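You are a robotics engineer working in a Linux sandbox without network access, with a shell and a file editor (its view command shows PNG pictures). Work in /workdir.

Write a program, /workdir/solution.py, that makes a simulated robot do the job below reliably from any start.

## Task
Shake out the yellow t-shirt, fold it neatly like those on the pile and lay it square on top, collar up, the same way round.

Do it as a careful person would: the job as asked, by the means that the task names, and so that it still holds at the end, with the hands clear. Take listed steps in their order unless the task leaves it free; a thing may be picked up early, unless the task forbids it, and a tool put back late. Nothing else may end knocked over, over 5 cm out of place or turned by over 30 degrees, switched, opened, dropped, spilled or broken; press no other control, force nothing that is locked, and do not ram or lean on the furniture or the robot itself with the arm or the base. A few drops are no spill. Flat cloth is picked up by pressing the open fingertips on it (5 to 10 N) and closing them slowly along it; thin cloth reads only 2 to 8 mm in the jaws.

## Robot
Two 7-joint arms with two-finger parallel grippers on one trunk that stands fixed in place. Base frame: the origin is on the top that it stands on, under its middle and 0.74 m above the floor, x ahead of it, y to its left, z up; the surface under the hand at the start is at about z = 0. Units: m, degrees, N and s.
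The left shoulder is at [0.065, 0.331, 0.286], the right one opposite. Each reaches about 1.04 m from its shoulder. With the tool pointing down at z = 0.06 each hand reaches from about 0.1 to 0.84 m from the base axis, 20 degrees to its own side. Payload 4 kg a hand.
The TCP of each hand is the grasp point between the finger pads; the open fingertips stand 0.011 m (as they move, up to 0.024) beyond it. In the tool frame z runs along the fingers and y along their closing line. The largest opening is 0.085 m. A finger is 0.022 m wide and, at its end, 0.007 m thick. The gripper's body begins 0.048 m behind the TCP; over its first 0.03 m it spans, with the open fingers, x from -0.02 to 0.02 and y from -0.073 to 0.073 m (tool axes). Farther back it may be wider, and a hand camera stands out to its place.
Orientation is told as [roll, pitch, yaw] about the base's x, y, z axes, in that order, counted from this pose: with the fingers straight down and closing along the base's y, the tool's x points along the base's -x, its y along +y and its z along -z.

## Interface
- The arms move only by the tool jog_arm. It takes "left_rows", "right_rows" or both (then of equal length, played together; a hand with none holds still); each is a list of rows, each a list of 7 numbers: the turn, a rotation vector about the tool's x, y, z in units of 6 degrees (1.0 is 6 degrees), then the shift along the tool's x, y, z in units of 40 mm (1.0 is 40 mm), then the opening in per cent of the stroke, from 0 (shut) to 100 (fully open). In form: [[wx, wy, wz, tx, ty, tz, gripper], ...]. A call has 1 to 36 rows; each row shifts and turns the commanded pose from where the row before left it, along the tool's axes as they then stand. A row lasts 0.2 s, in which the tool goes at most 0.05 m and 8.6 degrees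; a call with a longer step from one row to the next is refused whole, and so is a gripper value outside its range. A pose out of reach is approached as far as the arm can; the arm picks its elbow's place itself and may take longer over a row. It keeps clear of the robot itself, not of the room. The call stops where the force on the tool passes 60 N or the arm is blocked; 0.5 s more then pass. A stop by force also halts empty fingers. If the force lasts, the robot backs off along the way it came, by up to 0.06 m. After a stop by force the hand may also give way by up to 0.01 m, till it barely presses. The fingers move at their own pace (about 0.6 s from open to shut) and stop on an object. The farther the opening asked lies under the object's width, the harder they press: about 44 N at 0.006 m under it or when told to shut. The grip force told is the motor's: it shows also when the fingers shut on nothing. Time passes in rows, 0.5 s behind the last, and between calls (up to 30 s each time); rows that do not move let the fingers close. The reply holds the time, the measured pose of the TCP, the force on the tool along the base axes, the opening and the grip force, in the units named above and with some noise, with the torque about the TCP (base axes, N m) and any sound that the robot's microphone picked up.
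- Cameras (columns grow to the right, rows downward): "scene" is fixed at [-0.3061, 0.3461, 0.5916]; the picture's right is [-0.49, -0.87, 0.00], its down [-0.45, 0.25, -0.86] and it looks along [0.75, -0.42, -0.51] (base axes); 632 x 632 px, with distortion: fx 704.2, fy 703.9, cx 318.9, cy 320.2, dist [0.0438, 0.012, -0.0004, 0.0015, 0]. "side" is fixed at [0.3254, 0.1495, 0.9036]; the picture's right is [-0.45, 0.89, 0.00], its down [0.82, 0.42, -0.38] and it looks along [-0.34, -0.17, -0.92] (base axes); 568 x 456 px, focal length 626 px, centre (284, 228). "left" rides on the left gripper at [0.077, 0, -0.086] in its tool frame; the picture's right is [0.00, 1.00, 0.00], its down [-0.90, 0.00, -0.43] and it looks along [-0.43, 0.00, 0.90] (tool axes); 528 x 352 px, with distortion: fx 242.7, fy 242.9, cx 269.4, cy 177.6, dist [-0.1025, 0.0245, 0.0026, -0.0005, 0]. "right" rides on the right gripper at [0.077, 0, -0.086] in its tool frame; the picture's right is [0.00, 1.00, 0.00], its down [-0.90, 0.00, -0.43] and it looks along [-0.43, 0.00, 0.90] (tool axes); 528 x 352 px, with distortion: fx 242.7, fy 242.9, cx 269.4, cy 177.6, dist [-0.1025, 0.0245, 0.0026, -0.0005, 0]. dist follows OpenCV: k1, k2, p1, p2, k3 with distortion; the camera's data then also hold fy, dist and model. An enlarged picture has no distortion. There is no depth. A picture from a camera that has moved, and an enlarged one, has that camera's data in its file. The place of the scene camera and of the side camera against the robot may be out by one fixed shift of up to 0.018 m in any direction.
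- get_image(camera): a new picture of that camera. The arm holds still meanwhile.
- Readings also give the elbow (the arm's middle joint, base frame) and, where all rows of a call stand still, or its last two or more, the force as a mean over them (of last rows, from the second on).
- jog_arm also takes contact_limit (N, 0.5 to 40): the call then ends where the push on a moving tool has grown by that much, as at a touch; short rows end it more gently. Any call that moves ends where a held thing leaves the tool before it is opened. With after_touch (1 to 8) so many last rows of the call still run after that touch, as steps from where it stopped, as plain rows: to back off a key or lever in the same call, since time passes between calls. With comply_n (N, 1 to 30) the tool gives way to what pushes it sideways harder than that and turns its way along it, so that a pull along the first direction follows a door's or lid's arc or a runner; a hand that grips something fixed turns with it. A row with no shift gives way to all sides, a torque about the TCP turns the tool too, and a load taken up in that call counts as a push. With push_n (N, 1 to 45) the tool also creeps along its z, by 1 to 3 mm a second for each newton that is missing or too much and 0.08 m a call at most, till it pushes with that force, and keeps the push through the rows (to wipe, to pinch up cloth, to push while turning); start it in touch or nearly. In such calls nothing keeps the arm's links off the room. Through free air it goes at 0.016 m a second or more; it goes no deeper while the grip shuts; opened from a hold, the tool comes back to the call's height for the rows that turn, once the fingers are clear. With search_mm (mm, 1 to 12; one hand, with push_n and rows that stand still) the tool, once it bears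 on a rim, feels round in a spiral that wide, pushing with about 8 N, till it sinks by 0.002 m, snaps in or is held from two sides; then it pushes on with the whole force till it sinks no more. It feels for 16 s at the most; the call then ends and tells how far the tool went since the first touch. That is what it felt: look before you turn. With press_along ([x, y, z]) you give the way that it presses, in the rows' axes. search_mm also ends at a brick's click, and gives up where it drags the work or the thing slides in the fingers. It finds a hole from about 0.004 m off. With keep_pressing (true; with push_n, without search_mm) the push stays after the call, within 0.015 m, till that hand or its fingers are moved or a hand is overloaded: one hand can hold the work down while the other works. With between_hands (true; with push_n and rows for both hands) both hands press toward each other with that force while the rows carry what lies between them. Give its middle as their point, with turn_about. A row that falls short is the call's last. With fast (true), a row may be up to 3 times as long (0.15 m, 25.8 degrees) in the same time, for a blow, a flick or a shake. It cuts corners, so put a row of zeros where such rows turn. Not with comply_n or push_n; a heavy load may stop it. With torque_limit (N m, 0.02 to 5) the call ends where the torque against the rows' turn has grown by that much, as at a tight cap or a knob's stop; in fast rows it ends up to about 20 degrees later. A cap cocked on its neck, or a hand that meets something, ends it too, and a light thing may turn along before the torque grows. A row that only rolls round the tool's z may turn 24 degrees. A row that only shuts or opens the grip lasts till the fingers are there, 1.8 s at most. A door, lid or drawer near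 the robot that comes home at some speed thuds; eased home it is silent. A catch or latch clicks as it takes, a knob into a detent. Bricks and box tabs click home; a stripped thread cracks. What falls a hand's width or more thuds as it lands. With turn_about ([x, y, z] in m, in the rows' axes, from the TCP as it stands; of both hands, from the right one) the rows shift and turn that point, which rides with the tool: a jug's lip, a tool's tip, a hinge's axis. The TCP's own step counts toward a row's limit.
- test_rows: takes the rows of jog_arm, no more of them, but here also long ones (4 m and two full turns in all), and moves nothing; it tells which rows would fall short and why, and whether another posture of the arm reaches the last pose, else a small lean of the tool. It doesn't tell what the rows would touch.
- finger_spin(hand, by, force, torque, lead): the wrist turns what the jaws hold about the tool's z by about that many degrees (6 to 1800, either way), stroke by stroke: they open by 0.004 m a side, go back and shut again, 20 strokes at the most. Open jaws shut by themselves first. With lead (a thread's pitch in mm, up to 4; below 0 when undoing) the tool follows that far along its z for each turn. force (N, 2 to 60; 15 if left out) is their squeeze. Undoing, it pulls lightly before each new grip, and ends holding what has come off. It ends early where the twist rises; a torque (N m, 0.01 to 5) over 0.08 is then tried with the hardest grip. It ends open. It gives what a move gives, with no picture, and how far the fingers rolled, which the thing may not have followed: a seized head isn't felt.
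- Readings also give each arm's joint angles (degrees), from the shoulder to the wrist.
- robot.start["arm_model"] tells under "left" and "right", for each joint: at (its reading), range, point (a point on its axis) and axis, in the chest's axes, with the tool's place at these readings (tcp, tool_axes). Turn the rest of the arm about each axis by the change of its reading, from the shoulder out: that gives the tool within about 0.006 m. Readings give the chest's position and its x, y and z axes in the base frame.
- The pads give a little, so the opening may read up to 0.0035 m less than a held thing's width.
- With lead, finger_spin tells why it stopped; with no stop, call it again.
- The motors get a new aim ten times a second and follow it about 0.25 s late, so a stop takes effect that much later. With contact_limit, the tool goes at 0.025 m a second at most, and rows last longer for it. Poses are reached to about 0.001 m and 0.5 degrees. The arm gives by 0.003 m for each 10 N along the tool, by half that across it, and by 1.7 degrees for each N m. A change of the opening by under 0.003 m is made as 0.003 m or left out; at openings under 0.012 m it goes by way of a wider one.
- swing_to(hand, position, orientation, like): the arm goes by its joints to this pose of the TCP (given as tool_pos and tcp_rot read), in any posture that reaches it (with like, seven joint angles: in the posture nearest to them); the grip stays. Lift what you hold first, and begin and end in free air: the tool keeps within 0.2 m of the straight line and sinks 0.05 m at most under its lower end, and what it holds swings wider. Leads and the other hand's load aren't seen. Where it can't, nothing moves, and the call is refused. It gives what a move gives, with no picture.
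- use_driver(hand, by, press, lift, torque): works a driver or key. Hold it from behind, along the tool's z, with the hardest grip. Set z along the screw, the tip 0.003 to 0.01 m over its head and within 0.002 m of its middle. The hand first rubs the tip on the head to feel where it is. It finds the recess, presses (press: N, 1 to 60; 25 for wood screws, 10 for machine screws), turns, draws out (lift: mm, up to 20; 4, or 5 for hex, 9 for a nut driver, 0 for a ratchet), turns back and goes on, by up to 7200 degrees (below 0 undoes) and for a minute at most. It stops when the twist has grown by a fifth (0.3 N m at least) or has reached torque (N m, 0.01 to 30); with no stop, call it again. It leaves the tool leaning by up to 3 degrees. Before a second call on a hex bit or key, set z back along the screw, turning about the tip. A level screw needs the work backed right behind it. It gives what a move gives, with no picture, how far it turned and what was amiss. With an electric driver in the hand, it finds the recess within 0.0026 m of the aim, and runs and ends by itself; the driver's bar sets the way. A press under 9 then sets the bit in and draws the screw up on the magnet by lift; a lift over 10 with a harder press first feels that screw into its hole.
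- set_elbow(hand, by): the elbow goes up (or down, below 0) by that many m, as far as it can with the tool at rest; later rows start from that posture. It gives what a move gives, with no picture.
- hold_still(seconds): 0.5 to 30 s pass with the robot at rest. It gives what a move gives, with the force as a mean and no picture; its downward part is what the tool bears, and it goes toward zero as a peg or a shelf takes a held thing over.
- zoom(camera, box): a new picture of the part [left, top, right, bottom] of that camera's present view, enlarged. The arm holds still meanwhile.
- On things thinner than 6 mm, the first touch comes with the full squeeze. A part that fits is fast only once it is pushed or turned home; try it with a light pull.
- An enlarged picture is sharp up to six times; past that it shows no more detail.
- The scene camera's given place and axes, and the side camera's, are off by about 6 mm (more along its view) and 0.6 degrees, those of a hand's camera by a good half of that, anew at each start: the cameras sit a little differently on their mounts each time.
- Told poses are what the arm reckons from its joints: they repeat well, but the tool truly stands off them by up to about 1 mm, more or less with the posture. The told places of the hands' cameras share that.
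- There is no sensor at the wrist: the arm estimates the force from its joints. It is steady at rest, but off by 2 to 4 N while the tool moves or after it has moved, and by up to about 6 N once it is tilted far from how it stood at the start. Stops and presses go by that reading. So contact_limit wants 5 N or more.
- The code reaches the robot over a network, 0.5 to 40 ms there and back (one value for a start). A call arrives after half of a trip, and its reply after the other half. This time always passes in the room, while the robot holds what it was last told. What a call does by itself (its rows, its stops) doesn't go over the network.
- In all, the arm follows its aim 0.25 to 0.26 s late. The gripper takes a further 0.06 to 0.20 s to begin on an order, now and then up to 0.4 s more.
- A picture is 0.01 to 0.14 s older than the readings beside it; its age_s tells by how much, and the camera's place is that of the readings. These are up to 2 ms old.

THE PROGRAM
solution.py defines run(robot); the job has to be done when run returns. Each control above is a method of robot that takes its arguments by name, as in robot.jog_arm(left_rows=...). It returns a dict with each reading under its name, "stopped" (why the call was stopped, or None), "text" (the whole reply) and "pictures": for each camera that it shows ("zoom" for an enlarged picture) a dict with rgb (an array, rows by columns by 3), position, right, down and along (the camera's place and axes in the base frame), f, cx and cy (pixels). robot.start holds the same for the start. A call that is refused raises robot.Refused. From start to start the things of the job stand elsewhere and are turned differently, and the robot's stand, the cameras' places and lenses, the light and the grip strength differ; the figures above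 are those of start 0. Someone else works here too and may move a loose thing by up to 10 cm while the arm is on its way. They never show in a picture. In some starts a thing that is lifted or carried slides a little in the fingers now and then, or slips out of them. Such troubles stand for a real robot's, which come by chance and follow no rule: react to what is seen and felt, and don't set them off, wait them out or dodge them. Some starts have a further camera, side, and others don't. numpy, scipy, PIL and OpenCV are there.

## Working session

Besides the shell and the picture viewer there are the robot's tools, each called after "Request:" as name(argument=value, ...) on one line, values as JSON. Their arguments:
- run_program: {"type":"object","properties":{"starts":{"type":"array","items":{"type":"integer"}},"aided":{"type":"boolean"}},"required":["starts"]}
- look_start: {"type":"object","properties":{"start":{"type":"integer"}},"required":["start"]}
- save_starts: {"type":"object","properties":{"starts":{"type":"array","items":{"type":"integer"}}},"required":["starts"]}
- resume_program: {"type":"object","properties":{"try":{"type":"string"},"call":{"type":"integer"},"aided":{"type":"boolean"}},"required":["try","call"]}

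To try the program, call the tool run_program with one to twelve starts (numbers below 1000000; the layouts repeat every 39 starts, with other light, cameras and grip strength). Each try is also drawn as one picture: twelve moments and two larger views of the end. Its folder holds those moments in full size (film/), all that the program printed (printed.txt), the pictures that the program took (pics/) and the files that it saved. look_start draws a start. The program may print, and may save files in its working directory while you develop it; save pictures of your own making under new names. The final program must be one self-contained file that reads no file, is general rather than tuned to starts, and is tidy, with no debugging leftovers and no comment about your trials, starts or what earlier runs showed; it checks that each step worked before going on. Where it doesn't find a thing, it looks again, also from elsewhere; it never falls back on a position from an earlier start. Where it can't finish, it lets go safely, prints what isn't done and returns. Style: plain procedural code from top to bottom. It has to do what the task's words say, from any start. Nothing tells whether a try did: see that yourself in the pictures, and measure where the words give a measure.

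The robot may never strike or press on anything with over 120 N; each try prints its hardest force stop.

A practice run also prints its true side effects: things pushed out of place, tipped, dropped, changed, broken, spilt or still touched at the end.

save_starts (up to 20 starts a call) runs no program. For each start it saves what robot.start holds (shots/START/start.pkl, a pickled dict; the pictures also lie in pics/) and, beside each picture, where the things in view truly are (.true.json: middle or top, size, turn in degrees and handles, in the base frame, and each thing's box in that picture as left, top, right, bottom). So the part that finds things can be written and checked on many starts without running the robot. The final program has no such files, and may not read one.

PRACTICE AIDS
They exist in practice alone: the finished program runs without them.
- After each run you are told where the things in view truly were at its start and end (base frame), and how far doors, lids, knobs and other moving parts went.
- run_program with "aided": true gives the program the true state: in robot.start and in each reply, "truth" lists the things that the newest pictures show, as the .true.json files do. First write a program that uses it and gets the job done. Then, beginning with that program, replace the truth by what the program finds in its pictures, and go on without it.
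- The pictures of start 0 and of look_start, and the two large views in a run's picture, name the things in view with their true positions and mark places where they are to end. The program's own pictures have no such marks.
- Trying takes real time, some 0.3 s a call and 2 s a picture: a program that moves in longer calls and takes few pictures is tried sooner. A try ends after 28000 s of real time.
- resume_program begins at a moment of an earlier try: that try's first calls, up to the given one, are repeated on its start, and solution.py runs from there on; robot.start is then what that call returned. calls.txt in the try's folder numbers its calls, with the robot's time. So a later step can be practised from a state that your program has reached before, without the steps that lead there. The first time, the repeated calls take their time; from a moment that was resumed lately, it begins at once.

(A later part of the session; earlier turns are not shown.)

```bash
cd /workdir; cat src/50_shirt.py src/60_handle.py
```

```text
# ---------------------------------------------------------------- seeing the shirt

LENGTH, HALF_WIDTH, ARMPIT, SLEEVE_END = 0.475, 0.17, 0.27, np.array([0.365, 0.265])  # a flat shirt, from its hem's middle
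HALF_BODY = np.vstack([np.linspace([0, 0.02], [0, 0.14], 5), np.linspace([0.03, HALF_WIDTH], [0.39, HALF_WIDTH], 13),
                       np.linspace([0.43, 0.15], [0.466, 0.07], 5), [[0.465, 0.015]]])
BODY = np.vstack([HALF_BODY, HALF_BODY * [1, -1]])  # points round it, without the sleeves
FLAT = [[0, -1], [1, 1]]  # the least and the most that it may reach ahead and to the left
FRINGE = 0.004  # an outline runs this far outside the cloth


def shirt_patch(pictures, places, height, gaps):
    colours, worth = top_view(pictures, places, height)
    mask = morph(is_yellow(colours), cv2.MORPH_DILATE, 5) & is_yellow(colours, 0.225) & (read_map("edge", places) > -0.01)
    mask = morph(mask, cv2.MORPH_CLOSE, gaps)
    outline = outline_of(morph(mask, cv2.MORPH_OPEN, 3))
    return colours, worth, outline, filled(outline, mask.shape)


def look_at_shirt(expected, height=0.004):
    """A top view of the whole shirt; it is looked for at the expected places first."""
    pictures = []
    for _ in range(5):
        pictures = cover(expected, pictures)
        _, worth, _, patch = shirt_patch(pictures, ROOM, height, 3)
        if patch.sum() * ROOM_CELL ** 2 < 0.004:
            expected = ROOM[(state["free"] > 0.03) & (worth < 0.6)]
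        elif np.mean(worth[morph(patch, cv2.MORPH_DILATE, 5) & (state["free"] > 0.04)] < 0.3) > 0.003:
            expected = ROOM[morph(patch, cv2.MORPH_DILATE, 11) & (state["free"] > 0.03)]
        else:
            break
    if patch.sum() * ROOM_CELL ** 2 < 0.004:
        raise Trouble("the yellow shirt was not found")
    places = grid([*ROOM[patch].mean(0), 0], 0.45, CELL)
    colours, _, outline, mask = shirt_patch(pictures, places, height, 7)
    state["expected"] = ROOM[morph(patch, cv2.MORPH_DILATE, 7)]
    return {"pictures": pictures, "places": places, "colours": colours, "mask": mask, "height": height,
            "outline": places[outline[:, 1], outline[:, 0]], "depth": depth_inside(mask, CELL), "area": mask.sum() * CELL ** 2}


def depth_at(view, places):
    """How far inside the shirt's outline these places lie."""
    cells = (places - view["places"][0, 0]) / CELL
    return map_coordinates(view["depth"], [cells[..., 1], cells[..., 0]], order=1, mode="nearest")


def has_moved(view, hand):
    """Whether a new picture from this hand disagrees with the top view."""
    places = view["places"][::2, ::2]
    colours, worth = top_view([snap(hand)], places, view["height"])
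    depth, yellow = depth_at(view, places), is_yellow(colours)
    red, _, blue = tints(colours)
    wrong = (worth > 0.5) & (yellow & (depth < -0.035) | (blue > red) & (depth > 0.02)) & (read_map("edge", places) > 0)
    return morph(wrong, cv2.MORPH_OPEN, 3).sum() * (2 * CELL) ** 2 > 0.0015


def cloth_share(view, place):
    """How much of the table round a place the shirt covers: a quarter at a square corner, a half at an edge."""
    return view["mask"][length(view["places"] - place) < 0.05].mean()


def chest_print(view):
    """The middle of the print on the chest, or None if it is not in sight."""
    red, green, blue = tints(view["colours"])
    printed = (view["depth"] > 0.008) & (green > red) & (green > blue + 0.08)
    return view["places"][printed].mean(0) if printed.sum() * CELL ** 2 > 0.0004 else None


def far_ends(view):
    """The two points of the outline that lie farthest apart."""
    points = view["outline"][::2]
    return points[list(np.unravel_index(length(points[:, None] - points).argmax(), (len(points),) * 2))]


def tip_grip(view, tip):
    """Where to pinch a tip of the shirt, deeper after each miss, and the bearing of the jaws across it."""
    near = view["places"][view["mask"] & (length(view["places"] - tip) < 0.045)]
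    inward = direction(near.mean(0) - tip)
    return tip + (0.022 + 0.012 * (state["misses"] % 4)) * inward, bearing(inward) + 90


def corners_of(view, sharpness):
    """The points at which the hull of the outline turns by at least this many degrees."""
    outline, ways = view["outline"], unit(np.arange(0, 360, 5))
    hull, corners = outline[(outline @ ways.T).argmax(0)], []
    near = length(hull[:, None] - hull) < 0.03
    while 5 * near.sum(1).max() >= sharpness:
        group = near[near.sum(1).argmax()]
        corners.append(outline[(outline @ ways[group].sum(0)).argmax()])
        near = near & ~group & ~group[:, None]
    return corners


def edges(view, corners):
    """Each two of the corners, the left one first, with the frame between them that looks into the shirt."""
    for ends in map(np.array, permutations(corners, 2)):
        frame = np.r_[ends.mean(0), bearing(ends[1] - ends[0]) + 90]
        if local(frame, view["outline"])[:, 0].mean() > 0:
            yield ends, frame


def stitch_mark(view, frame, width):
    """How clearly a line of stitches runs just inside an edge."""
    places = placed(frame, lattice(np.arange(-20, 60) / 1000, np.linspace(-0.42, 0.42, 160) * width)).reshape(80, 160, 2)
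    light = np.log(top_view(view["pictures"], places, view["height"])[0].sum(-1) + 9.0)
    light = cv2.GaussianBlur(light, (0, 0), sigmaX=6, sigmaY=1.2)
    ridge = np.minimum(light[:-12], light[12:]) - light[6:-6]
    return np.median((ridge * (np.abs(depth_at(view, places[6:-6]) - 0.019) < 0.009)).max(0))


def find_hem(view):
    """Corners and frame of the straight, stitched edge that is as long as a hem, or None."""
    best, hem = 0.0, None
    for corners, frame in edges(view, corners_of(view, 30)):
        width, bow = length(corners[1] - corners[0]), np.abs(depth_at(view, np.linspace(*corners, 20))).max()
        mark = 0.3 * (view["area"] - 0.09) + np.clip(stitch_mark(view, frame, width), 0, 0.06) / 2
        mark -= abs(width - 2 * HALF_WIDTH + 0.005) + over(bow - 0.01)
        mark -= 0.4 * over(max(cloth_share(view, corner) for corner in corners) - 0.33)
        if mark > best:
            best, hem = mark, (corners, frame)
    return hem


def fresh_holds(view):
    """Pairs of sharp corners, far apart and with little cloth beyond them, other than those last held; the best first."""
    def worth(edge):
        corners, frame = edge
        return length(corners[1] - corners[0]) - 2 * over(-local(frame, view["outline"])[:, 0].min() - 0.125)

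    fresh = [edge for edge in edges(view, corners_of(view, 55)) if local(state["laid"], edge[0])[:, 0].max() > 0.08]
    return [edge[0] for edge in sorted(fresh, key=worth, reverse=True) if worth(edge) > 0.3]


def sleeve_ends(view, hem):
    """The points of the outline that lie farthest out to the right and to the left, away from the hem."""
    return view["outline"][(view["outline"] @ unit(hem[2] + np.array([-60, 60])).T).argmax(0)]


def sleeve_reach(view, frame):
    """How far the left and the right sleeve reach out from the shirt's middle."""
    outline = local(frame, view["outline"])
    return (outline[outline[:, 0] > ARMPIT - 0.05, 1:] * [1, -1]).max(0) - FRINGE


def sides_of(view, frame):
    """Where the near and right, and the far and left side of a folded shirt run in a frame."""
    outline = local(frame, view["outline"])
    share = (outline - (outline.min(0) + outline.max(0)) / 2) / np.ptp(outline, axis=0)
    facing = np.c_[-share, share].argmax(1)
    return np.reshape([np.median(outline[facing == side, side % 2]) for side in range(4)], (2, 2))


def fit_shape(view, frame, limits):
    """The frame near this one in which the body, folded back to the limits, best fits the outline; and the worst misfit."""
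    shape = np.clip(BODY, *limits)
    sleeve = (shape[:, 0] > ARMPIT) & (np.abs(shape[:, 1]) == HALF_WIDTH)
    for step in (0.02, 0.006, 0.002, 0.0007):
        frames = frame + lattice(*[np.arange(-5, 6)] * 3) * [step, step, 200 * step]
        depth = depth_at(view, placed(frames, shape)) - FRINGE
        misfit = np.where(sleeve, over(-depth), np.abs(depth))
        best = np.sum(misfit ** 2, -1).argmin()
        frame = frames[best]
    return frame, misfit[best].max()


# ---------------------------------------------------------------- taking and leaving cloth

BITE, SWEEP, DRAG = 0.03, 0.035, 0.08  # grip inside an edge; stroke on letting go; how far laid cloth is drawn taut
EDGE_SLOPE = 4.0  # at an edge the fingers point into the cloth, so that the outer one scrapes along the table
ONE_LAYER, TWO_LAYERS = 0.0008, 0.0019  # the least that the jaws read on them


def holds(hand, least=ONE_LAYER):
    return state["opening"][hand] == 0 and state["reply"][hand + "_grip_width"] > least


def check_hold(hands):
    if not all(holds(hand) for hand in hands):
        raise Trouble("the cloth is not in the fingers")


def pinch(paths, opening, least=ONE_LAYER, outward=(0.0, 0.0), view=None):
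    """Pinch the cloth where the paths begin. With outward, the inner finger stays and the outer one sweeps in."""
    def stage(above, gap):
        half, stages = gap / 200 * STROKE, {}
        for hand, path in paths.items():
            pose = changed(path[0], np.multiply(outward, half), opening=gap)
            dip = np.abs(unit(pose[5] + np.array([90, 0])) @ np.radians(lean_of(hand, pose))) @ [0.7 * half, 0.008]
            stages[hand] = changed(pose, height=pose[2] + above + dip)
        return stages

    go_to({hand: np.vstack([stage(0.12, opening)[hand], path]) for hand, path in paths.items()})
    if view is not None and has_moved(view, next(iter(paths))):
        raise Trouble("the shirt has been moved")
    closing = [stage(-0.001 + 0.0002 * (n % 2), gap) for n, gap in enumerate(np.linspace(opening, 0, 6)[1:])]
    move(stage(0.008, opening), stage(-0.001, opening), stage(-0.0012, opening), *closing, stage(-0.0005, 0))
    if not all(holds(hand, least) for hand in paths):
        state["misses"] += 1
        move(*[stage(0.002, gap) for gap in np.linspace(0, opening, 4)[1:]], stage(0.003, opening), stage(0.12, opening))
        raise Trouble("the fingers did not get hold of the cloth")
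    state["misses"] = 0


def release(hands, onward, opening=50.0):
    """Open while going on a little, so that the inner finger strokes the held edge flat, and rise."""
    now = {hand: where(hand) for hand in hands}
    move(*[{hand: changed(now[hand], share * np.array(onward), opening=gap) for hand in hands}
           for share, gap in ((0.05, opening / 2), (0.25, opening), (0.5, opening), (0.75, opening), (1, opening))],
         {hand: changed(now[hand], onward, now[hand][2] + 0.1, opening) for hand in hands})


def shake(hands, stroke):
    now = {hand: where(hand) for hand in hands}
    move(*[{hand: now[hand] + np.r_[np.multiply(stroke, way), 0, 0, 0, 0] for hand in hands} for way in (1, -1, 1, -1, 0, 0, 0)],
         pace=0.14, fast=True)
    check_hold(hands)


def open_up(hand):
    now = where(hand)
    move(*[{hand: changed(now, height=now[2] + 0.002 * n, opening=60)} for n in range(1, 5)],
         {hand: changed(now, height=max(now[2] + 0.01, 0.18), opening=60)})


def let_go():
    """Put down whatever is still held, in a line or else where it hangs, and take the hands up."""
    for attempt in range(4):
        aloft = [hand for hand in HANDS if holds(hand) and where(hand)[2] > 0.16][:1]
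        try:
            for hand in HANDS:
                if hand not in aloft or attempt == 3:
                    open_up(hand)
            if aloft and attempt < 2:
                lay_in_line(aloft[0])
            elif aloft and attempt == 2:
                move({aloft[0]: changed(where(aloft[0]), height=0.15)})
                open_up(aloft[0])
            return
        except Trouble as trouble:
            print("while letting go:", trouble)


# ---------------------------------------------------------------- spreading the shirt out

TIP_TURNS = np.array([0, -30, 30, -60, 60, 90])  # how the jaws may stand off square to a tip


def free_frames(footprint, most, least=200):
    """Frames in which a footprint has the most room on the table, and what each costs."""
    spots = ROOM[::2, ::2].reshape(-1, 2)
    spots = spots[(clutter(spots[:, None]) == 0) & (length(spots - [0.2, 0]) < 0.6)]
    frames = joined(spots[:, None].repeat(36, 1), np.arange(-180.0, 180.0, 10.0)).reshape(-1, 3)
    cost = clutter(placed(frames, footprint))
    good = np.flatnonzero(cost <= np.sort(cost)[:least][-1] + 0.02)
    good = state["dice"].permutation(good)[:most]
    return frames[good], cost[good]


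def grip_cost(frames, points, turn=0.0):
    """Cost of pinching the cloth at one or two points of each frame, with the jaws turned this far from its bearing."""
    return job_cost([poses(placed(frames, [point]), 0.0, frames[:, 2:] + turn) for point in points])


def lay_in_line(hand):
    """Hang the shirt from one hand, shake it and lay it down in a line, so that its lowest tip lies clear."""
    frames, cost = free_frames(lattice(np.arange(-0.04, 0.56, 0.07), [-0.08, 0, 0.08]), 900)
    ahead, heights = np.array([[0.55, 0.62], [0.64, 0.6], [0.58, 0.5], [0.45, 0.375], [0.32, 0.25], [0.16, 0.135], [0, 0.025], [-SWEEP, 0.025]]).T
    paths = poses(placed(frames, np.c_[ahead, 0 * ahead]), heights, frames[:, 2:])
    number, paths = easiest([{hand: paths}], 2 * cost + 5 * grip_cost(frames, [[0, 0], [0.55, 0]], 90))
    frame, path = frames[number], paths[hand]
    move({hand: changed(where(hand), height=max(where(hand)[2], 0.25))})
    go_to({hand: path}, 0.35)
    shake([hand], (0, 0, 0.05))
    state["holds"].append("tip")
    state["laid"], state["expected"] = frame, placed(frame, lattice(np.arange(-0.05, 0.56, 0.04), np.linspace(-0.1, 0.1, 5)))
    move({hand: path[1:-1]})
    release([hand], -SWEEP * unit(frame[2]))


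def take_tip(view):
    """Pinch the end of the shirt that hung lowest when it was last held; tell with which hand."""
    outline = view["outline"]
    away = local(state["laid"], outline)[:, 0] if state["holds"] else length(outline - outline.mean(0))
    numbers = np.arange(away.argmax() % 12, len(away), 12)
    grips = [tip_grip(view, tip) for tip in outline[numbers]]
    paths = np.array([poses(place, ground(place) + np.array([0, 0.15]), jaws + TIP_TURNS[:, None]) for place, jaws in grips])
    paths = easiest(share_out([paths.reshape(-1, 2, 7)]), (0.001 * np.abs(TIP_TURNS) - 8 * away[numbers, None]).ravel())[1]
    pinch(paths, 50)
    return next(iter(paths))


def across_of(vector):
    """Bearing from the right hand to the left one, counted so that the arms don't cross between two of them."""
    return (bearing(vector) + 90) % 360 - 90


def laying(frames, left, right, side, gap, hang, slope=0.0):
    """Paths that lift two grips, pass the place for shaking and lay the shirt down in each of the frames.

    The left hand ends on this side of the frames, the hands this far apart; the shirt hangs down this far.
    """
    middle, before, apart = (left[0] + right[0]) / 2, across_of(left[0] - right[0]), length(left[0] - right[0])
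    ahead = np.array([hang / 2, hang + DRAG, hang + DRAG - 0.04, hang - 0.08, hang / 2, hang / 4, 0, -SWEEP])
    heights = np.array([0, 0.14, 0.34, hang + 0.1, hang + 0.04, hang - 0.04, hang - 0.08, hang / 2, hang / 4, 0.012, 0.012])
    lay, share = placed(frames, np.c_[ahead + BITE, 0 * ahead]), np.r_[0, 0, 0.5, np.ones(8)]
    middles = np.concatenate([middle + share[:3, None] * (lay[:, :1] - middle), lay], 1)
    turn = share * (across_of(unit(frames[:, 2:] + 90 * side)) - before)
    halves = unit(before + turn) * np.r_[apart, [min(apart, gap) - 0.025] * 2, [gap] * 8][:, None] / 2
    return {hand: poses(middles + SIDE[hand] * halves, heights + np.r_[[ground(place)] * 2, np.zeros(9)], jaws + turn, 0.0, slope * (1 - share))
            for hand, (place, jaws) in zip(HANDS, (left, right))}


def spaced(paths, gap):
    """The paths of both hands, this far apart."""
    across = (paths["left"] - paths["right"])[:, :2]
    return {hand: changed(path, SIDE[hand] * (gap * direction(across) - across) / 2) for hand, path in paths.items()}


def stretch(most):
    """Draw the hands apart until the cloth is taut, or this far at most; tell how far apart they may then be."""
    across = (where("left") - where("right"))[:2]
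    move({hand: changed(where(hand), SIDE[hand] * (most * direction(across) - across) / 2) for hand in HANDS}, contact_limit=5)
    check_hold(HANDS)
    return length((where("left") - where("right"))[:2]) - 0.012


def shake_and_lay(paths, frame, hang):
    """Lift what the hands hold, stretch it, shake it out and lay it down in the frame."""
    slack, planned = length(paths["left"][2:4, :2] - paths["right"][2:4, :2])
    state["laid"], state["expected"] = frame, placed(frame, lattice(np.arange(-0.02, hang + 0.07, 0.04), np.linspace(-0.27, 0.27, 13)))
    move({hand: path[1:4] for hand, path in spaced(paths, slack).items()})
    paths = eased(spaced({hand: path[3:] for hand, path in paths.items()}, stretch(planned + 0.03)))
    move({hand: path[0] for hand, path in paths.items()})
    shake(HANDS, np.r_[0.04 * unit(frame[2]), 0.02])
    move({hand: path[1:-1] for hand, path in paths.items()})
    check_hold(HANDS)
    release(HANDS, -SWEEP * unit(frame[2]))


def turned_grips(grips):
    """The left and the right hand's grips on two tips, with the jaws turned as far as it takes to reach both."""
    turns = lattice(TIP_TURNS, TIP_TURNS)
    paths = {hand: poses(place, ground(place), jaws + turns[:, [n]]) for n, (hand, (place, jaws)) in enumerate(zip(HANDS, grips))}
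    cost = np.min([cost[:, 0] for _, cost in turnings(paths)], 0) + 0.0002 * np.abs(turns).sum(-1)
    return [(place, jaws + turn) for (place, jaws), turn in zip(grips, turns[cost.argmin()])]


def lay_by_tips(view, tips, faces=(1, -1), hang=0.38):
    """Shake the shirt out by two points of its outline, the left one first, and lay it where it can be taken again.

    Of the faces allowed, 1 keeps the same side up and -1 turns the shirt over.
    """
    grips = [tip_grip(view, tip) for tip in tips]
    gap = min(length(grips[0][0] - grips[1][0]) + 0.06, 0.55 if state["holds"][-1] == "tip" else 0.49)
    footprint = np.vstack([lattice([0, 0.1], np.linspace(-gap / 2, gap / 2, 7)), lattice([0.2, 0.3, hang], [-0.15, 0, 0.15])])
    frames, cost = free_frames(footprint, 600)
    if state["holds"][-1] == "tip":
        cost += sum(5 * grip_cost(frames, [[0, side * gap / 2], [0.3, -side * 0.1]], 90) for side in (1, -1))
    else:
        cost += 10 * grip_cost(frames, [[0.36, 0.16], [0.36, -0.16]])
    frames, cost = frames[np.argsort(cost)[:250]], np.sort(cost)[:250]
    holds = {order: turned_grips(grips[::order]) for order in (1, -1)}
    number, paths = easiest([laying(frames, *holds[order], order * face, gap, hang) for order in holds for face in faces], cost)
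    pinch(paths, 50)
    state["holds"].append("tips")
    shake_and_lay(paths, frames[number], hang)


def lay_by_hem(view, corners, hem):
    """Shake the shirt out by the corners of its hem and lay it, the same side up, where it can be folded."""
    deeper = 0.006 * (state["misses"] % 3)
    grips = [(placed(np.r_[corner, hem[2]], [[BITE + deeper, -side * (0.02 + deeper)]])[0], hem[2])
             for corner, side in zip(corners, (1, -1))]
    frames, cost = state["flat places"]
    number, paths = easiest([laying(frames, *grips[::order], order, 0.3, LENGTH - BITE, EDGE_SLOPE) for order in (1, -1)], cost)
    pinch(paths, 50, TWO_LAYERS, -unit(hem[2]), view)
    state["holds"].append("hem")
    shake_and_lay(paths, frames[number], LENGTH - BITE)


def ready_to_fold(view):
    """The shirt's frame if it was laid by its hem and lies flat on its front, else None."""
    if state["holds"][-1:] != ["hem"] or chest_print(view) is not None:
        return None
    frame, misfit = fit_shape(view, state["laid"], FLAT)
    flat = misfit < min(0.01 + 0.002 * state["holds"].count("hem"), 0.02)
    return frame if flat and sleeve_reach(view, frame).min() > HALF_WIDTH + 0.012 else None


def choices(view):
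    """The ways to take the shirt and lay it anew, each a function with its arguments, the most promising first."""
    done, faces = state["holds"], (1,) if chest_print(view) is None else (-1,)
    if len(done) < 2 or "tip" not in done[-9:]:
        return
    if done[-1] == "tip":
        if length(np.subtract(*far_ends(view))) > 0.46 or done[-3:] == ["tip"] * 3:
            yield lay_by_tips, (far_ends(view),)
        return
    hem = find_hem(view)
    if hem is None:
        for tips in fresh_holds(view)[:2] if done[-4:] != ["tips"] * 4 else ():
            yield from ((lay_by_tips, (tips, faces)), (lay_by_tips, (tips,)))
        return
    if done[-1] != "hem" and (faces == (1,) or view["area"] < 0.115):
        yield lay_by_hem, hem
    if view["area"] > 0.115:
        yield lay_by_tips, (sleeve_ends(view, hem[1]), faces)
    yield lay_by_tips, (hem[0], faces, LENGTH - BITE)
    yield lay_by_tips, (hem[0], (1, -1), LENGTH - BITE)


def lay_anew(view, skip):
    """Take the shirt by the best hold, but for the first few, that the arms have room for; shake it and lay it down."""
    for lay, arguments in list(choices(view))[skip:]:
        try:
            return lay(view, *arguments)
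        except NoRoom:
            continue
    lay_in_line(take_tip(view))


def spread_out():
    """Hang and lay the shirt until it has been shaken and lies flat on its front; give its view and frame."""
    failures = 0
    while state["reply"]["t"] < TIME_LIMIT and failures < 10:
        try:
            view = look_at_shirt(state["expected"])
            frame = ready_to_fold(view)
            if frame is not None:
                return view, frame
            lay_anew(view, failures // 2)
            failures = 0
        except Trouble as trouble:
            print("trying again:", trouble)
            failures += 1
            let_go()
    raise Trouble("the shirt could not be spread out")
```

```bash
cd /workdir; cat src/70_fold.py; cat dev/wrap.py
```

```text
# ---------------------------------------------------------------- folding

SHOULDERS, HEM_GOAL, TAKE_UP = 0.459, 0.43, 0.006  # from the hem: the shoulders, and where it comes to lie; cloth lost in a fold
TAPER = 0.008  # the lower half is folded this much narrower at each side, so that it hides under the chest
PARCEL_BITE, PARCEL_GRIPS, PARCEL_SLOPE, ALL_LAYERS = 0.05, 0.08, 10.0, 0.006  # taking the folded shirt by its closed end


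def leaning_apart(paths):
    """Tilt two hands that work close together so that their wrists stand farther apart than their fingers."""
    apart = paths[0][..., :2] - paths[1][..., :2]
    for path, sign in zip(paths, (-1, 1)):
        path[..., 3:5] += sign * 7 * direction(apart) * (length(apart) < 0.22)[..., None]
    return paths


def folding(frames, starts, ends, layers, shares=np.linspace(0, 1, 9)):
    """For each grip a path over an arc from its start to its end, both given in the frames."""
    paths = []
    for start, end in zip(starts, ends):
        places = placed(frames, start + (1 - np.cos(np.pi * shares))[:, None] / 2 * (end - start))
        heights = 0.4 * length(end - start) * np.sin(np.pi * shares) + layers * shares
        paths.append(poses(places, heights, frames[:, 2:] + bearing(end - start), 0.0, EDGE_SLOPE * (1 - shares)))
    return leaning_apart(paths)


def side_fold(points, side, bite=BITE):
    """Starts and ends of the grips that turn one side in, inside the hem's corner and the sleeve's end."""
    starts = np.array(points) - [0, side * bite]
    hinges = state["pile"]["size"][1] / 2 + TAKE_UP - np.array([TAPER, 0])
    return starts, np.c_[starts[:, 0], 2 * side * hinges - starts[:, 1]]


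def hem_fold(hem, right, left, bite=BITE):
    """Starts and ends of the grips that bring the hem up to the shoulders."""
    starts = np.array([[hem + bite, left - 0.025], [hem + bite, right + 0.025]])
    return starts, starts * [-1, 1] + [hem + HEM_GOAL, 0]


def carrying(frames, parcel):
    """Ways to lift a parcel of this length by grips beside the frames and to lay it on the pile the other way up.

    It hangs beyond the pile's collar end and is drawn back over that edge, which keeps its collar stretched out.
    """
    pile, arc, hang = state["pile"], np.radians([70, 50, 30, 0]), parcel - PARCEL_BITE
    top, edge, radius = pile["height"] + RIM, pile["size"][0] / 2 + RIM, hang - 0.015
    ahead = np.r_[edge + 0.05, edge + 0.04, edge - radius * np.cos(arc), parcel / 2 - hang - 0.02]
    heights = np.r_[0, 0.08, hang, top + np.r_[[hang + 0.06] * 4, radius, np.maximum(radius * np.sin(arc), 0.03), 0.02]]
    lift, lay = placed(frames, [[0, 0], [0.02, 0], [0.7 * hang, 0]]), placed(pile["frame"], np.c_[ahead, 0 * ahead])
    share, aloft = np.r_[0, 0, 0, 0.25, 0.5, 0.75, np.ones(7)], np.r_[0, 0.5, np.ones(11)]
    between = lift[:, -1:] + share[3:6, None] * (lay[0] - lift[:, -1:])
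    middles, ways = np.concatenate([lift, between, np.broadcast_to(lay, (len(frames), 7, 2))], 1), []
    for more in (0, 360, -360):
        jaws = frames[:, 2:] + share * (wrapped(pile["frame"][2] - frames[:, 2:] - 180) + more)
        halves = (PARCEL_GRIPS + 0.003 * aloft[:, None]) * unit(jaws + 90)
        ways.append(leaning_apart([poses(middles + side * halves, heights, jaws, 0.0, PARCEL_SLOPE * (1 - aloft)) for side in (1, -1)]))
    return ways


def flat_cost(frames, footprint, carried):
    """Cost of laying the shirt down by its hem in each of the frames, of folding it there and of taking it off."""
    half = state["pile"]["size"][1] / 2
    folds = [side_fold([[0.022, side * HALF_WIDTH], [SLEEVE_END[0], side * 0.22]], side, 0.015) for side in (1, -1)]
    jobs = [folding(frames, *fold, 0.014, np.array([0.0, 1.0])) for fold in folds + [hem_fold(0.0, -half, half, 0.015)]]
    jobs.append([poses(placed(frames, [[-SWEEP, side], [LENGTH + DRAG, side]]), np.array([0.012, LENGTH + 0.02]), frames[:, 2:])
                 for side in (0.15, -0.15)])
    carries = carrying(joined(placed(frames, [[HEM_GOAL / 2 + PARCEL_BITE, 0]])[:, 0], frames[:, 2]), SHOULDERS / 2)
    carry = np.min([job_cost(paths) for paths in carries], 0) if carried else job_cost([path[:, :1] for path in carries[0]])
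    sleeves = cramped(placed(frames, lattice(SLEEVE_END[:1], [-0.32, -0.27, 0.27, 0.32]))).sum(-1)
    return burden(np.transpose([4 * cramped(placed(frames, footprint)).max(-1), *map(job_cost, jobs), carry])) + 3 * sleeves


def best_each_way(frames, cost, count):
    """For each twelfth of a turn, so many of the cheapest frames that look that way."""
    frames = frames[np.argsort(cost)]
    return np.vstack([frames[frames[:, 2] % 360 // 30 == way][:count] for way in range(12)])


def flat_places():
    """Frames in which the flat shirt has room and both hands can fold it and carry it off, and what each costs."""
    footprint = np.vstack([lattice(np.linspace(-0.01, LENGTH - 0.03, 10), np.linspace(-HALF_WIDTH, HALF_WIDTH, 12)),
                           lattice([0.28], [-0.2, 0.2]), lattice(SLEEVE_END[:1], [-0.22, 0.22]), lattice([LENGTH], [-0.05, 0.05])])
    frames = free_frames(footprint, 2000, 2500)[0]
    for nudge in (0.02, 0.012, 0.007, 0.004):
        frames = best_each_way(frames, flat_cost(frames, footprint, False), 5)
        frames = np.vstack([frames] + [frames + state["dice"].normal(0, nudge, frames.shape) * [1, 1, 300] for _ in range(8)])
    frames = best_each_way(frames, flat_cost(frames, footprint, False), 8)
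    return frames, 2 * flat_cost(frames, footprint, True)


def fold_over(view, frame, folds, layers):
    """Make the best of some folds, each given by the starts and ends of its grips; the later ones are the worse."""
    paths = np.concatenate([folding(frame[None], *fold, layers) for fold in folds], 1)
    number, paths = easiest(share_out(list(paths)), 0.3 * np.arange(len(folds)))
    onward = direction(np.subtract(*placed(frame, [folds[number][1][0], folds[number][0][0]])))
    pinch(paths, 52, TWO_LAYERS, -onward, view)
    move({hand: path[1:] for hand, path in paths.items()}, pace=0.035)
    check_hold(HANDS)
    release(HANDS, SWEEP * onward)


def fold_side(view, frame, side):
    """Turn one side in; a sleeve whose end is hard to get at is taken farther in."""
    outline, bite = local(frame, view["outline"]), BITE + 0.006 * (state["misses"] % 3)
    hem, sleeve = (max(outline[np.abs(outline[:, 0] - at) < within], key=lambda point: side * point[1])
                   for at, within in ((0.03, 0.015), (SLEEVE_END[0], 0.08)))
    sleeves = [sleeve] + [[0.35, side * min(side * sleeve[1], reach)] for reach in (0.23, 0.2)]
    fold_over(view, frame, [side_fold([[0.022, hem[1]], sleeve], side, bite) for sleeve in sleeves], 0.014)


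def fold_hem(view, frame):
    outline = local(frame, view["outline"])
    lower = outline[outline[:, 0] < 0.06]
    hem = np.median(lower[np.abs(lower[:, 1]) < 0.09, 0])
    fold_over(view, frame, [hem_fold(hem, lower[:, 1].min(), lower[:, 1].max(), BITE + 0.006 * (state["misses"] % 3))], 0.022)


def stack(view, frame):
    """Carry the parcel onto the pile."""
    find_pile([])
    (near, right), (far, left) = sides_of(view, frame)
    grips = np.r_[placed(frame, [[near + PARCEL_BITE, (left + right) / 2]])[0], frame[2]]
    paths = easiest(sum(map(share_out, carrying(grips[None], far - near)), []))[1]
    pinch(paths, 85, ALL_LAYERS, -unit(frame[2]), view)
    move({hand: path[1:7] for hand, path in paths.items()}, pace=0.035)
    check_hold(HANDS)
    state["expected"] = ROOM[length(ROOM - state["pile"]["frame"][:2]) < 0.17]
    move({hand: path[7:] for hand, path in paths.items()}, pace=0.025)
    release(HANDS, -0.002 * unit(state["pile"]["frame"][2]))


def fold_and_stack(view, frame):
    """Fold both sides and then the lower half onto the shirt's back, checking each fold, and stack the parcel."""
    half = (state["pile"]["size"][1] - TAPER) / 2
    shapes = [FLAT, [[0, -1], [1, half]], [[0, -half], [1, half]], [[HEM_GOAL / 2, -half], [1, half]]]
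    made = 0
    for _ in range(10):
        try:
            if made == 3:
                return stack(view, frame)
            if made == 2:
                fold_hem(view, frame)
            else:
                fold_side(view, frame, 1 - 2 * made)
        except Trouble as trouble:
            print("trying again:", trouble)
            let_go()
        view = look_at_shirt(state["expected"], 0.008 + 0.002 * made)
        fits = [fit_shape(view, frame, shape) for shape in shapes[made:made + 2]]
        best = np.argmin([misfit for _, misfit in fits])
        (frame, misfit), made = fits[best], made + best
        if misfit > (0.032 if made == 3 else 0.025):
            break
    raise Trouble("the shirt could not be folded and stacked")


def check_stack():
    """Make sure that the shirt lies square on the pile, with its chest up and its collar at the right end."""
    pile = state["pile"]
    view = look_at_shirt(state["expected"], pile["height"] + 0.015)
    sides, outline, mark = sides_of(view, pile["frame"]), local(pile["frame"], view["outline"]), chest_print(view)
    if max(np.abs(sides - [[-0.5], [0.5]] * pile["size"]).max(), np.abs(sides[1] - sides[0] - pile["size"]).max()) > 0.022:
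        raise Trouble("the shirt does not lie square on the pile")
    if np.max([sides[0] - outline.min(0), outline.max(0) - sides[1]]) > 0.018:
        raise Trouble("a part of the shirt sticks out")
    if mark is None or length(local(pile["frame"], mark) - [-0.06, 0]) > 0.04:
        raise Trouble("the collar does not show in the middle on top")


# ---------------------------------------------------------------- the job

def get_bearings():
    """Learn where the table, the pile and the shirt are, and where there is room for folding."""
    pictures = survey()
    map_table(pictures)
    find_pile(pictures)
    feel_pile()
    find_pile([])
    state["expected"] = ROOM[morph(shirt_patch(pictures, ROOM, 0.03, 3)[3], cv2.MORPH_DILATE, 7)]
    state["flat places"] = flat_places()


def run(robot):
    state.update(robot=robot, reply=robot.start, model=robot.start["arm_model"], opening=dict.fromkeys(HANDS, 100.0),
                 dice=np.random.default_rng(0), misses=0)
    for _ in range(6):
        state["holds"] = []
        try:
            if "flat places" not in state:
                get_bearings()
            fold_and_stack(*spread_out())
            check_stack()
            print("The yellow shirt lies folded on the pile.")
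            return
        except Trouble as trouble:
            print("not done:", trouble)
            let_go()
        if state["reply"]["t"] > TIME_LIMIT:
            break
    print("The job is not done: the yellow shirt does not lie neatly folded on the pile.")


# ================================================================ DEV ONLY
import os, pickle, time, traceback
np.set_printoptions(precision=3, suppress=True, linewidth=220)
START = int(os.getcwd().split("start")[-1])
LOG = open("log.txt", "w", buffering=1)
DEV = {"n": 0, "t0": time.time(), "calls": 0, "truth": {}, "zooms": [], "limit": 700}
def log(*a): print("%5.0f %4.0f #%d" % (state["reply"]["t"], time.time() - DEV["t0"], DEV["calls"]), *a, file=LOG)
_print = print
def print(*a, **k):
    if "file" in k: return _print(*a, **k)
    log("PRINT", *a); _print(*a)
def tee(): return DEV["truth"].get("yellow t-shirt")
class Spy:
    def __init__(s, r):
        s.r = r; s.start = r.start; s.Refused = r.Refused; s.seen(r.start)
    def seen(s, rep):
        for t in rep.get("truth") or []: DEV["truth"][t["name"]] = t
    def __getattr__(s, name):
        def call(**k):
            if state["reply"]["t"] > DEV["limit"] or os.path.exists("/workdir/STOP"): raise SystemError("too long")
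            try: rep = getattr(s.r, name)(**k)
            except s.Refused as e: log("REFUSED", name, e); raise
            DEV["calls"] += 1; s.seen(rep)
            if name == "set_elbow": log("set_elbow", k["hand"])
            if rep.get("stopped") and "contact_limit" not in k: log("STOPPED", name, rep["stopped"], [(rep.get(h + "_tool_pos"), rep.get(h + "_wrist_force")) for h in HANDS])
            elif "short" in rep.get("text", "") or "thud" in rep.get("text", ""): log("TEXT", name, " | ".join(l for l in rep["text"].split("\n") if not l.startswith(("left_", "right_", "chest", "t:", "truth")))[:500], hands_text(HANDS, rep))
            return rep
        return call
def hands_text(hs=HANDS, r=None):
    if r: return " ".join("%s%s q%s" % (h[0], r.get(h + "_tool_pos"), r.get(h + "_joint angles")) for h in hs)
    r = state["reply"]
    return " ".join("%s%s F%s w%.1f/%.0f e%.2f" % (h[0], where(h)[[0, 1, 2, 5]], r[h + "_wrist_force"], 1000 * r[h + "_grip_width"], r[h + "_grip_force"], length(arm_balls(h, where(h))[3] - r[h + "_elbow"])) for h in hs)
def after(name, f):
    g = globals()[name]
    def w(*a, **k):
        out = g(*a, **k); f(out, *a, **k); return out
    globals()[name] = w
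def before(name, f):
    g = globals()[name]
    def w(*a, **k):
        f(*a, **k); return g(*a, **k)
    globals()[name] = w
def slim(ps): return [dict(p, open=np.uint8(np.minimum(p["open"], 255))) for p in ps]
def save_view(view, *a):
    DEV["n"] += 1; t = tee()
    keep = {k: state.get(k) for k in ("pile", "laid", "holds", "misses", "expected", "flat places", "opening", "model", "dice")}
    pickle.dump(dict(pictures=slim(view["pictures"]), middle=view["places"].mean((0, 1)), height=view["height"], truth=dict(DEV["truth"]), tag=DEV.get("tag"), call=DEV["calls"],
                     room={k: np.float32(state[k]) for k in ("edge", "wall", "free", "unseen")}, pile=state["pile"], keep=keep), open("view%02d.pkl" % DEV["n"], "wb"))
    log("VIEW", DEV["n"], DEV.get("tag"), len(view["pictures"]), "area %.3f" % (view["mask"].sum() * CELL ** 2), t and (np.array(t["own_corners"])[:, :2].tolist(), t["neck"], t["lies_open"], t["top_z"]))
    DEV["tag"] = "again"
after("look_at_shirt", save_view)
def tagger(name):
    def f(out, *a, **k): DEV["tag"] = name; log("DONE", name)
    after(name, f)
for _n in ("lay_in_line", "lay_by_tips", "lay_by_hem", "fold_side", "fold_hem", "stack"): tagger(_n)
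after("pinch", lambda out, paths, *a, **k: log("pinched", hands_text(paths)))
after("stretch", lambda out, m: log("stretched %.3f" % out, hands_text()))
after("find_pile", lambda out, *a: log("pile", state["pile"], {k: v for k, v in (DEV["truth"].get("folded red t-shirt") or {}).items() if k in ("centre", "yaw")}))
after("feel_pile", lambda out: log("felt", state["pile"]["height"]))
after("collar_mark", lambda out, *a: log("mark %.3f" % out))
after("sleeve_reach", lambda out, *a: log("reach", out))
after("chest_print", lambda out, *a: log("print", out))
after("swing", lambda out, h, p: state["reply"]["t"] > 45 and log("swing", h))
after("fit_shape", lambda out, v, f, l: log("fit", np.round(l, 3).tolist(), out[0], "%.3f" % out[1]))
after("sides_of", lambda out, v, f: log("sides", out.ravel(), "size", out[1] - out[0]))
after("find_hem", lambda out, v: log("hem", out and (out[0].ravel(), "%.3f" % length(out[0][0] - out[0][1]))))
after("has_moved", lambda out, *a: out and log("HAS MOVED"))
_easiest = easiest
def easiest(*a):
    try: out = _easiest(*a)
    except NoRoom: log("NO ROOM", traceback.extract_stack()[-2].name); raise
    log("plan", traceback.extract_stack()[-2].name, pose_costs(out[1]).round(2)); return out
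before("check_hold", lambda hands, *a: all(holds(h, *a) for h in hands) or log("NOT HELD", hands_text(hands)))
before("release", lambda hands, *a, **k: log("release", hands_text(hands)))
before("let_go", lambda: log("let go", hands_text()))
_move = move
def move(*steps, **k):
    _move(*steps, **k)
    if len(steps) == 9: log("closed", hands_text(steps[0]))
def restore(path):
    d = pickle.load(open(path, "rb")); state.update(d["room"]); state.update(d["keep"]); state["unseen"] = state["unseen"] > 0
    for p in d["pictures"]: p["open"] = np.float32(p["open"])
    places = grid([*d["middle"], 0], 0.45, CELL); colours, _, outline, mask = shirt_patch(d["pictures"], places, d["height"], 7)
    return {"pictures": d["pictures"], "places": places, "colours": colours, "mask": mask, "height": d["height"], "outline": places[outline[:, 1], outline[:, 0]], "depth": depth_inside(mask, CELL), "area": mask.sum() * CELL ** 2}
_run = run
def run(robot):
    state["reply"] = robot.start
    try: (globals().get("dev_run") or _run)(Spy(robot))
    except BaseException as e:
        log("CRASH", traceback.format_exc()); _print("CRASH", repr(e))
    log("TRUTH", tee()); log("END")
```

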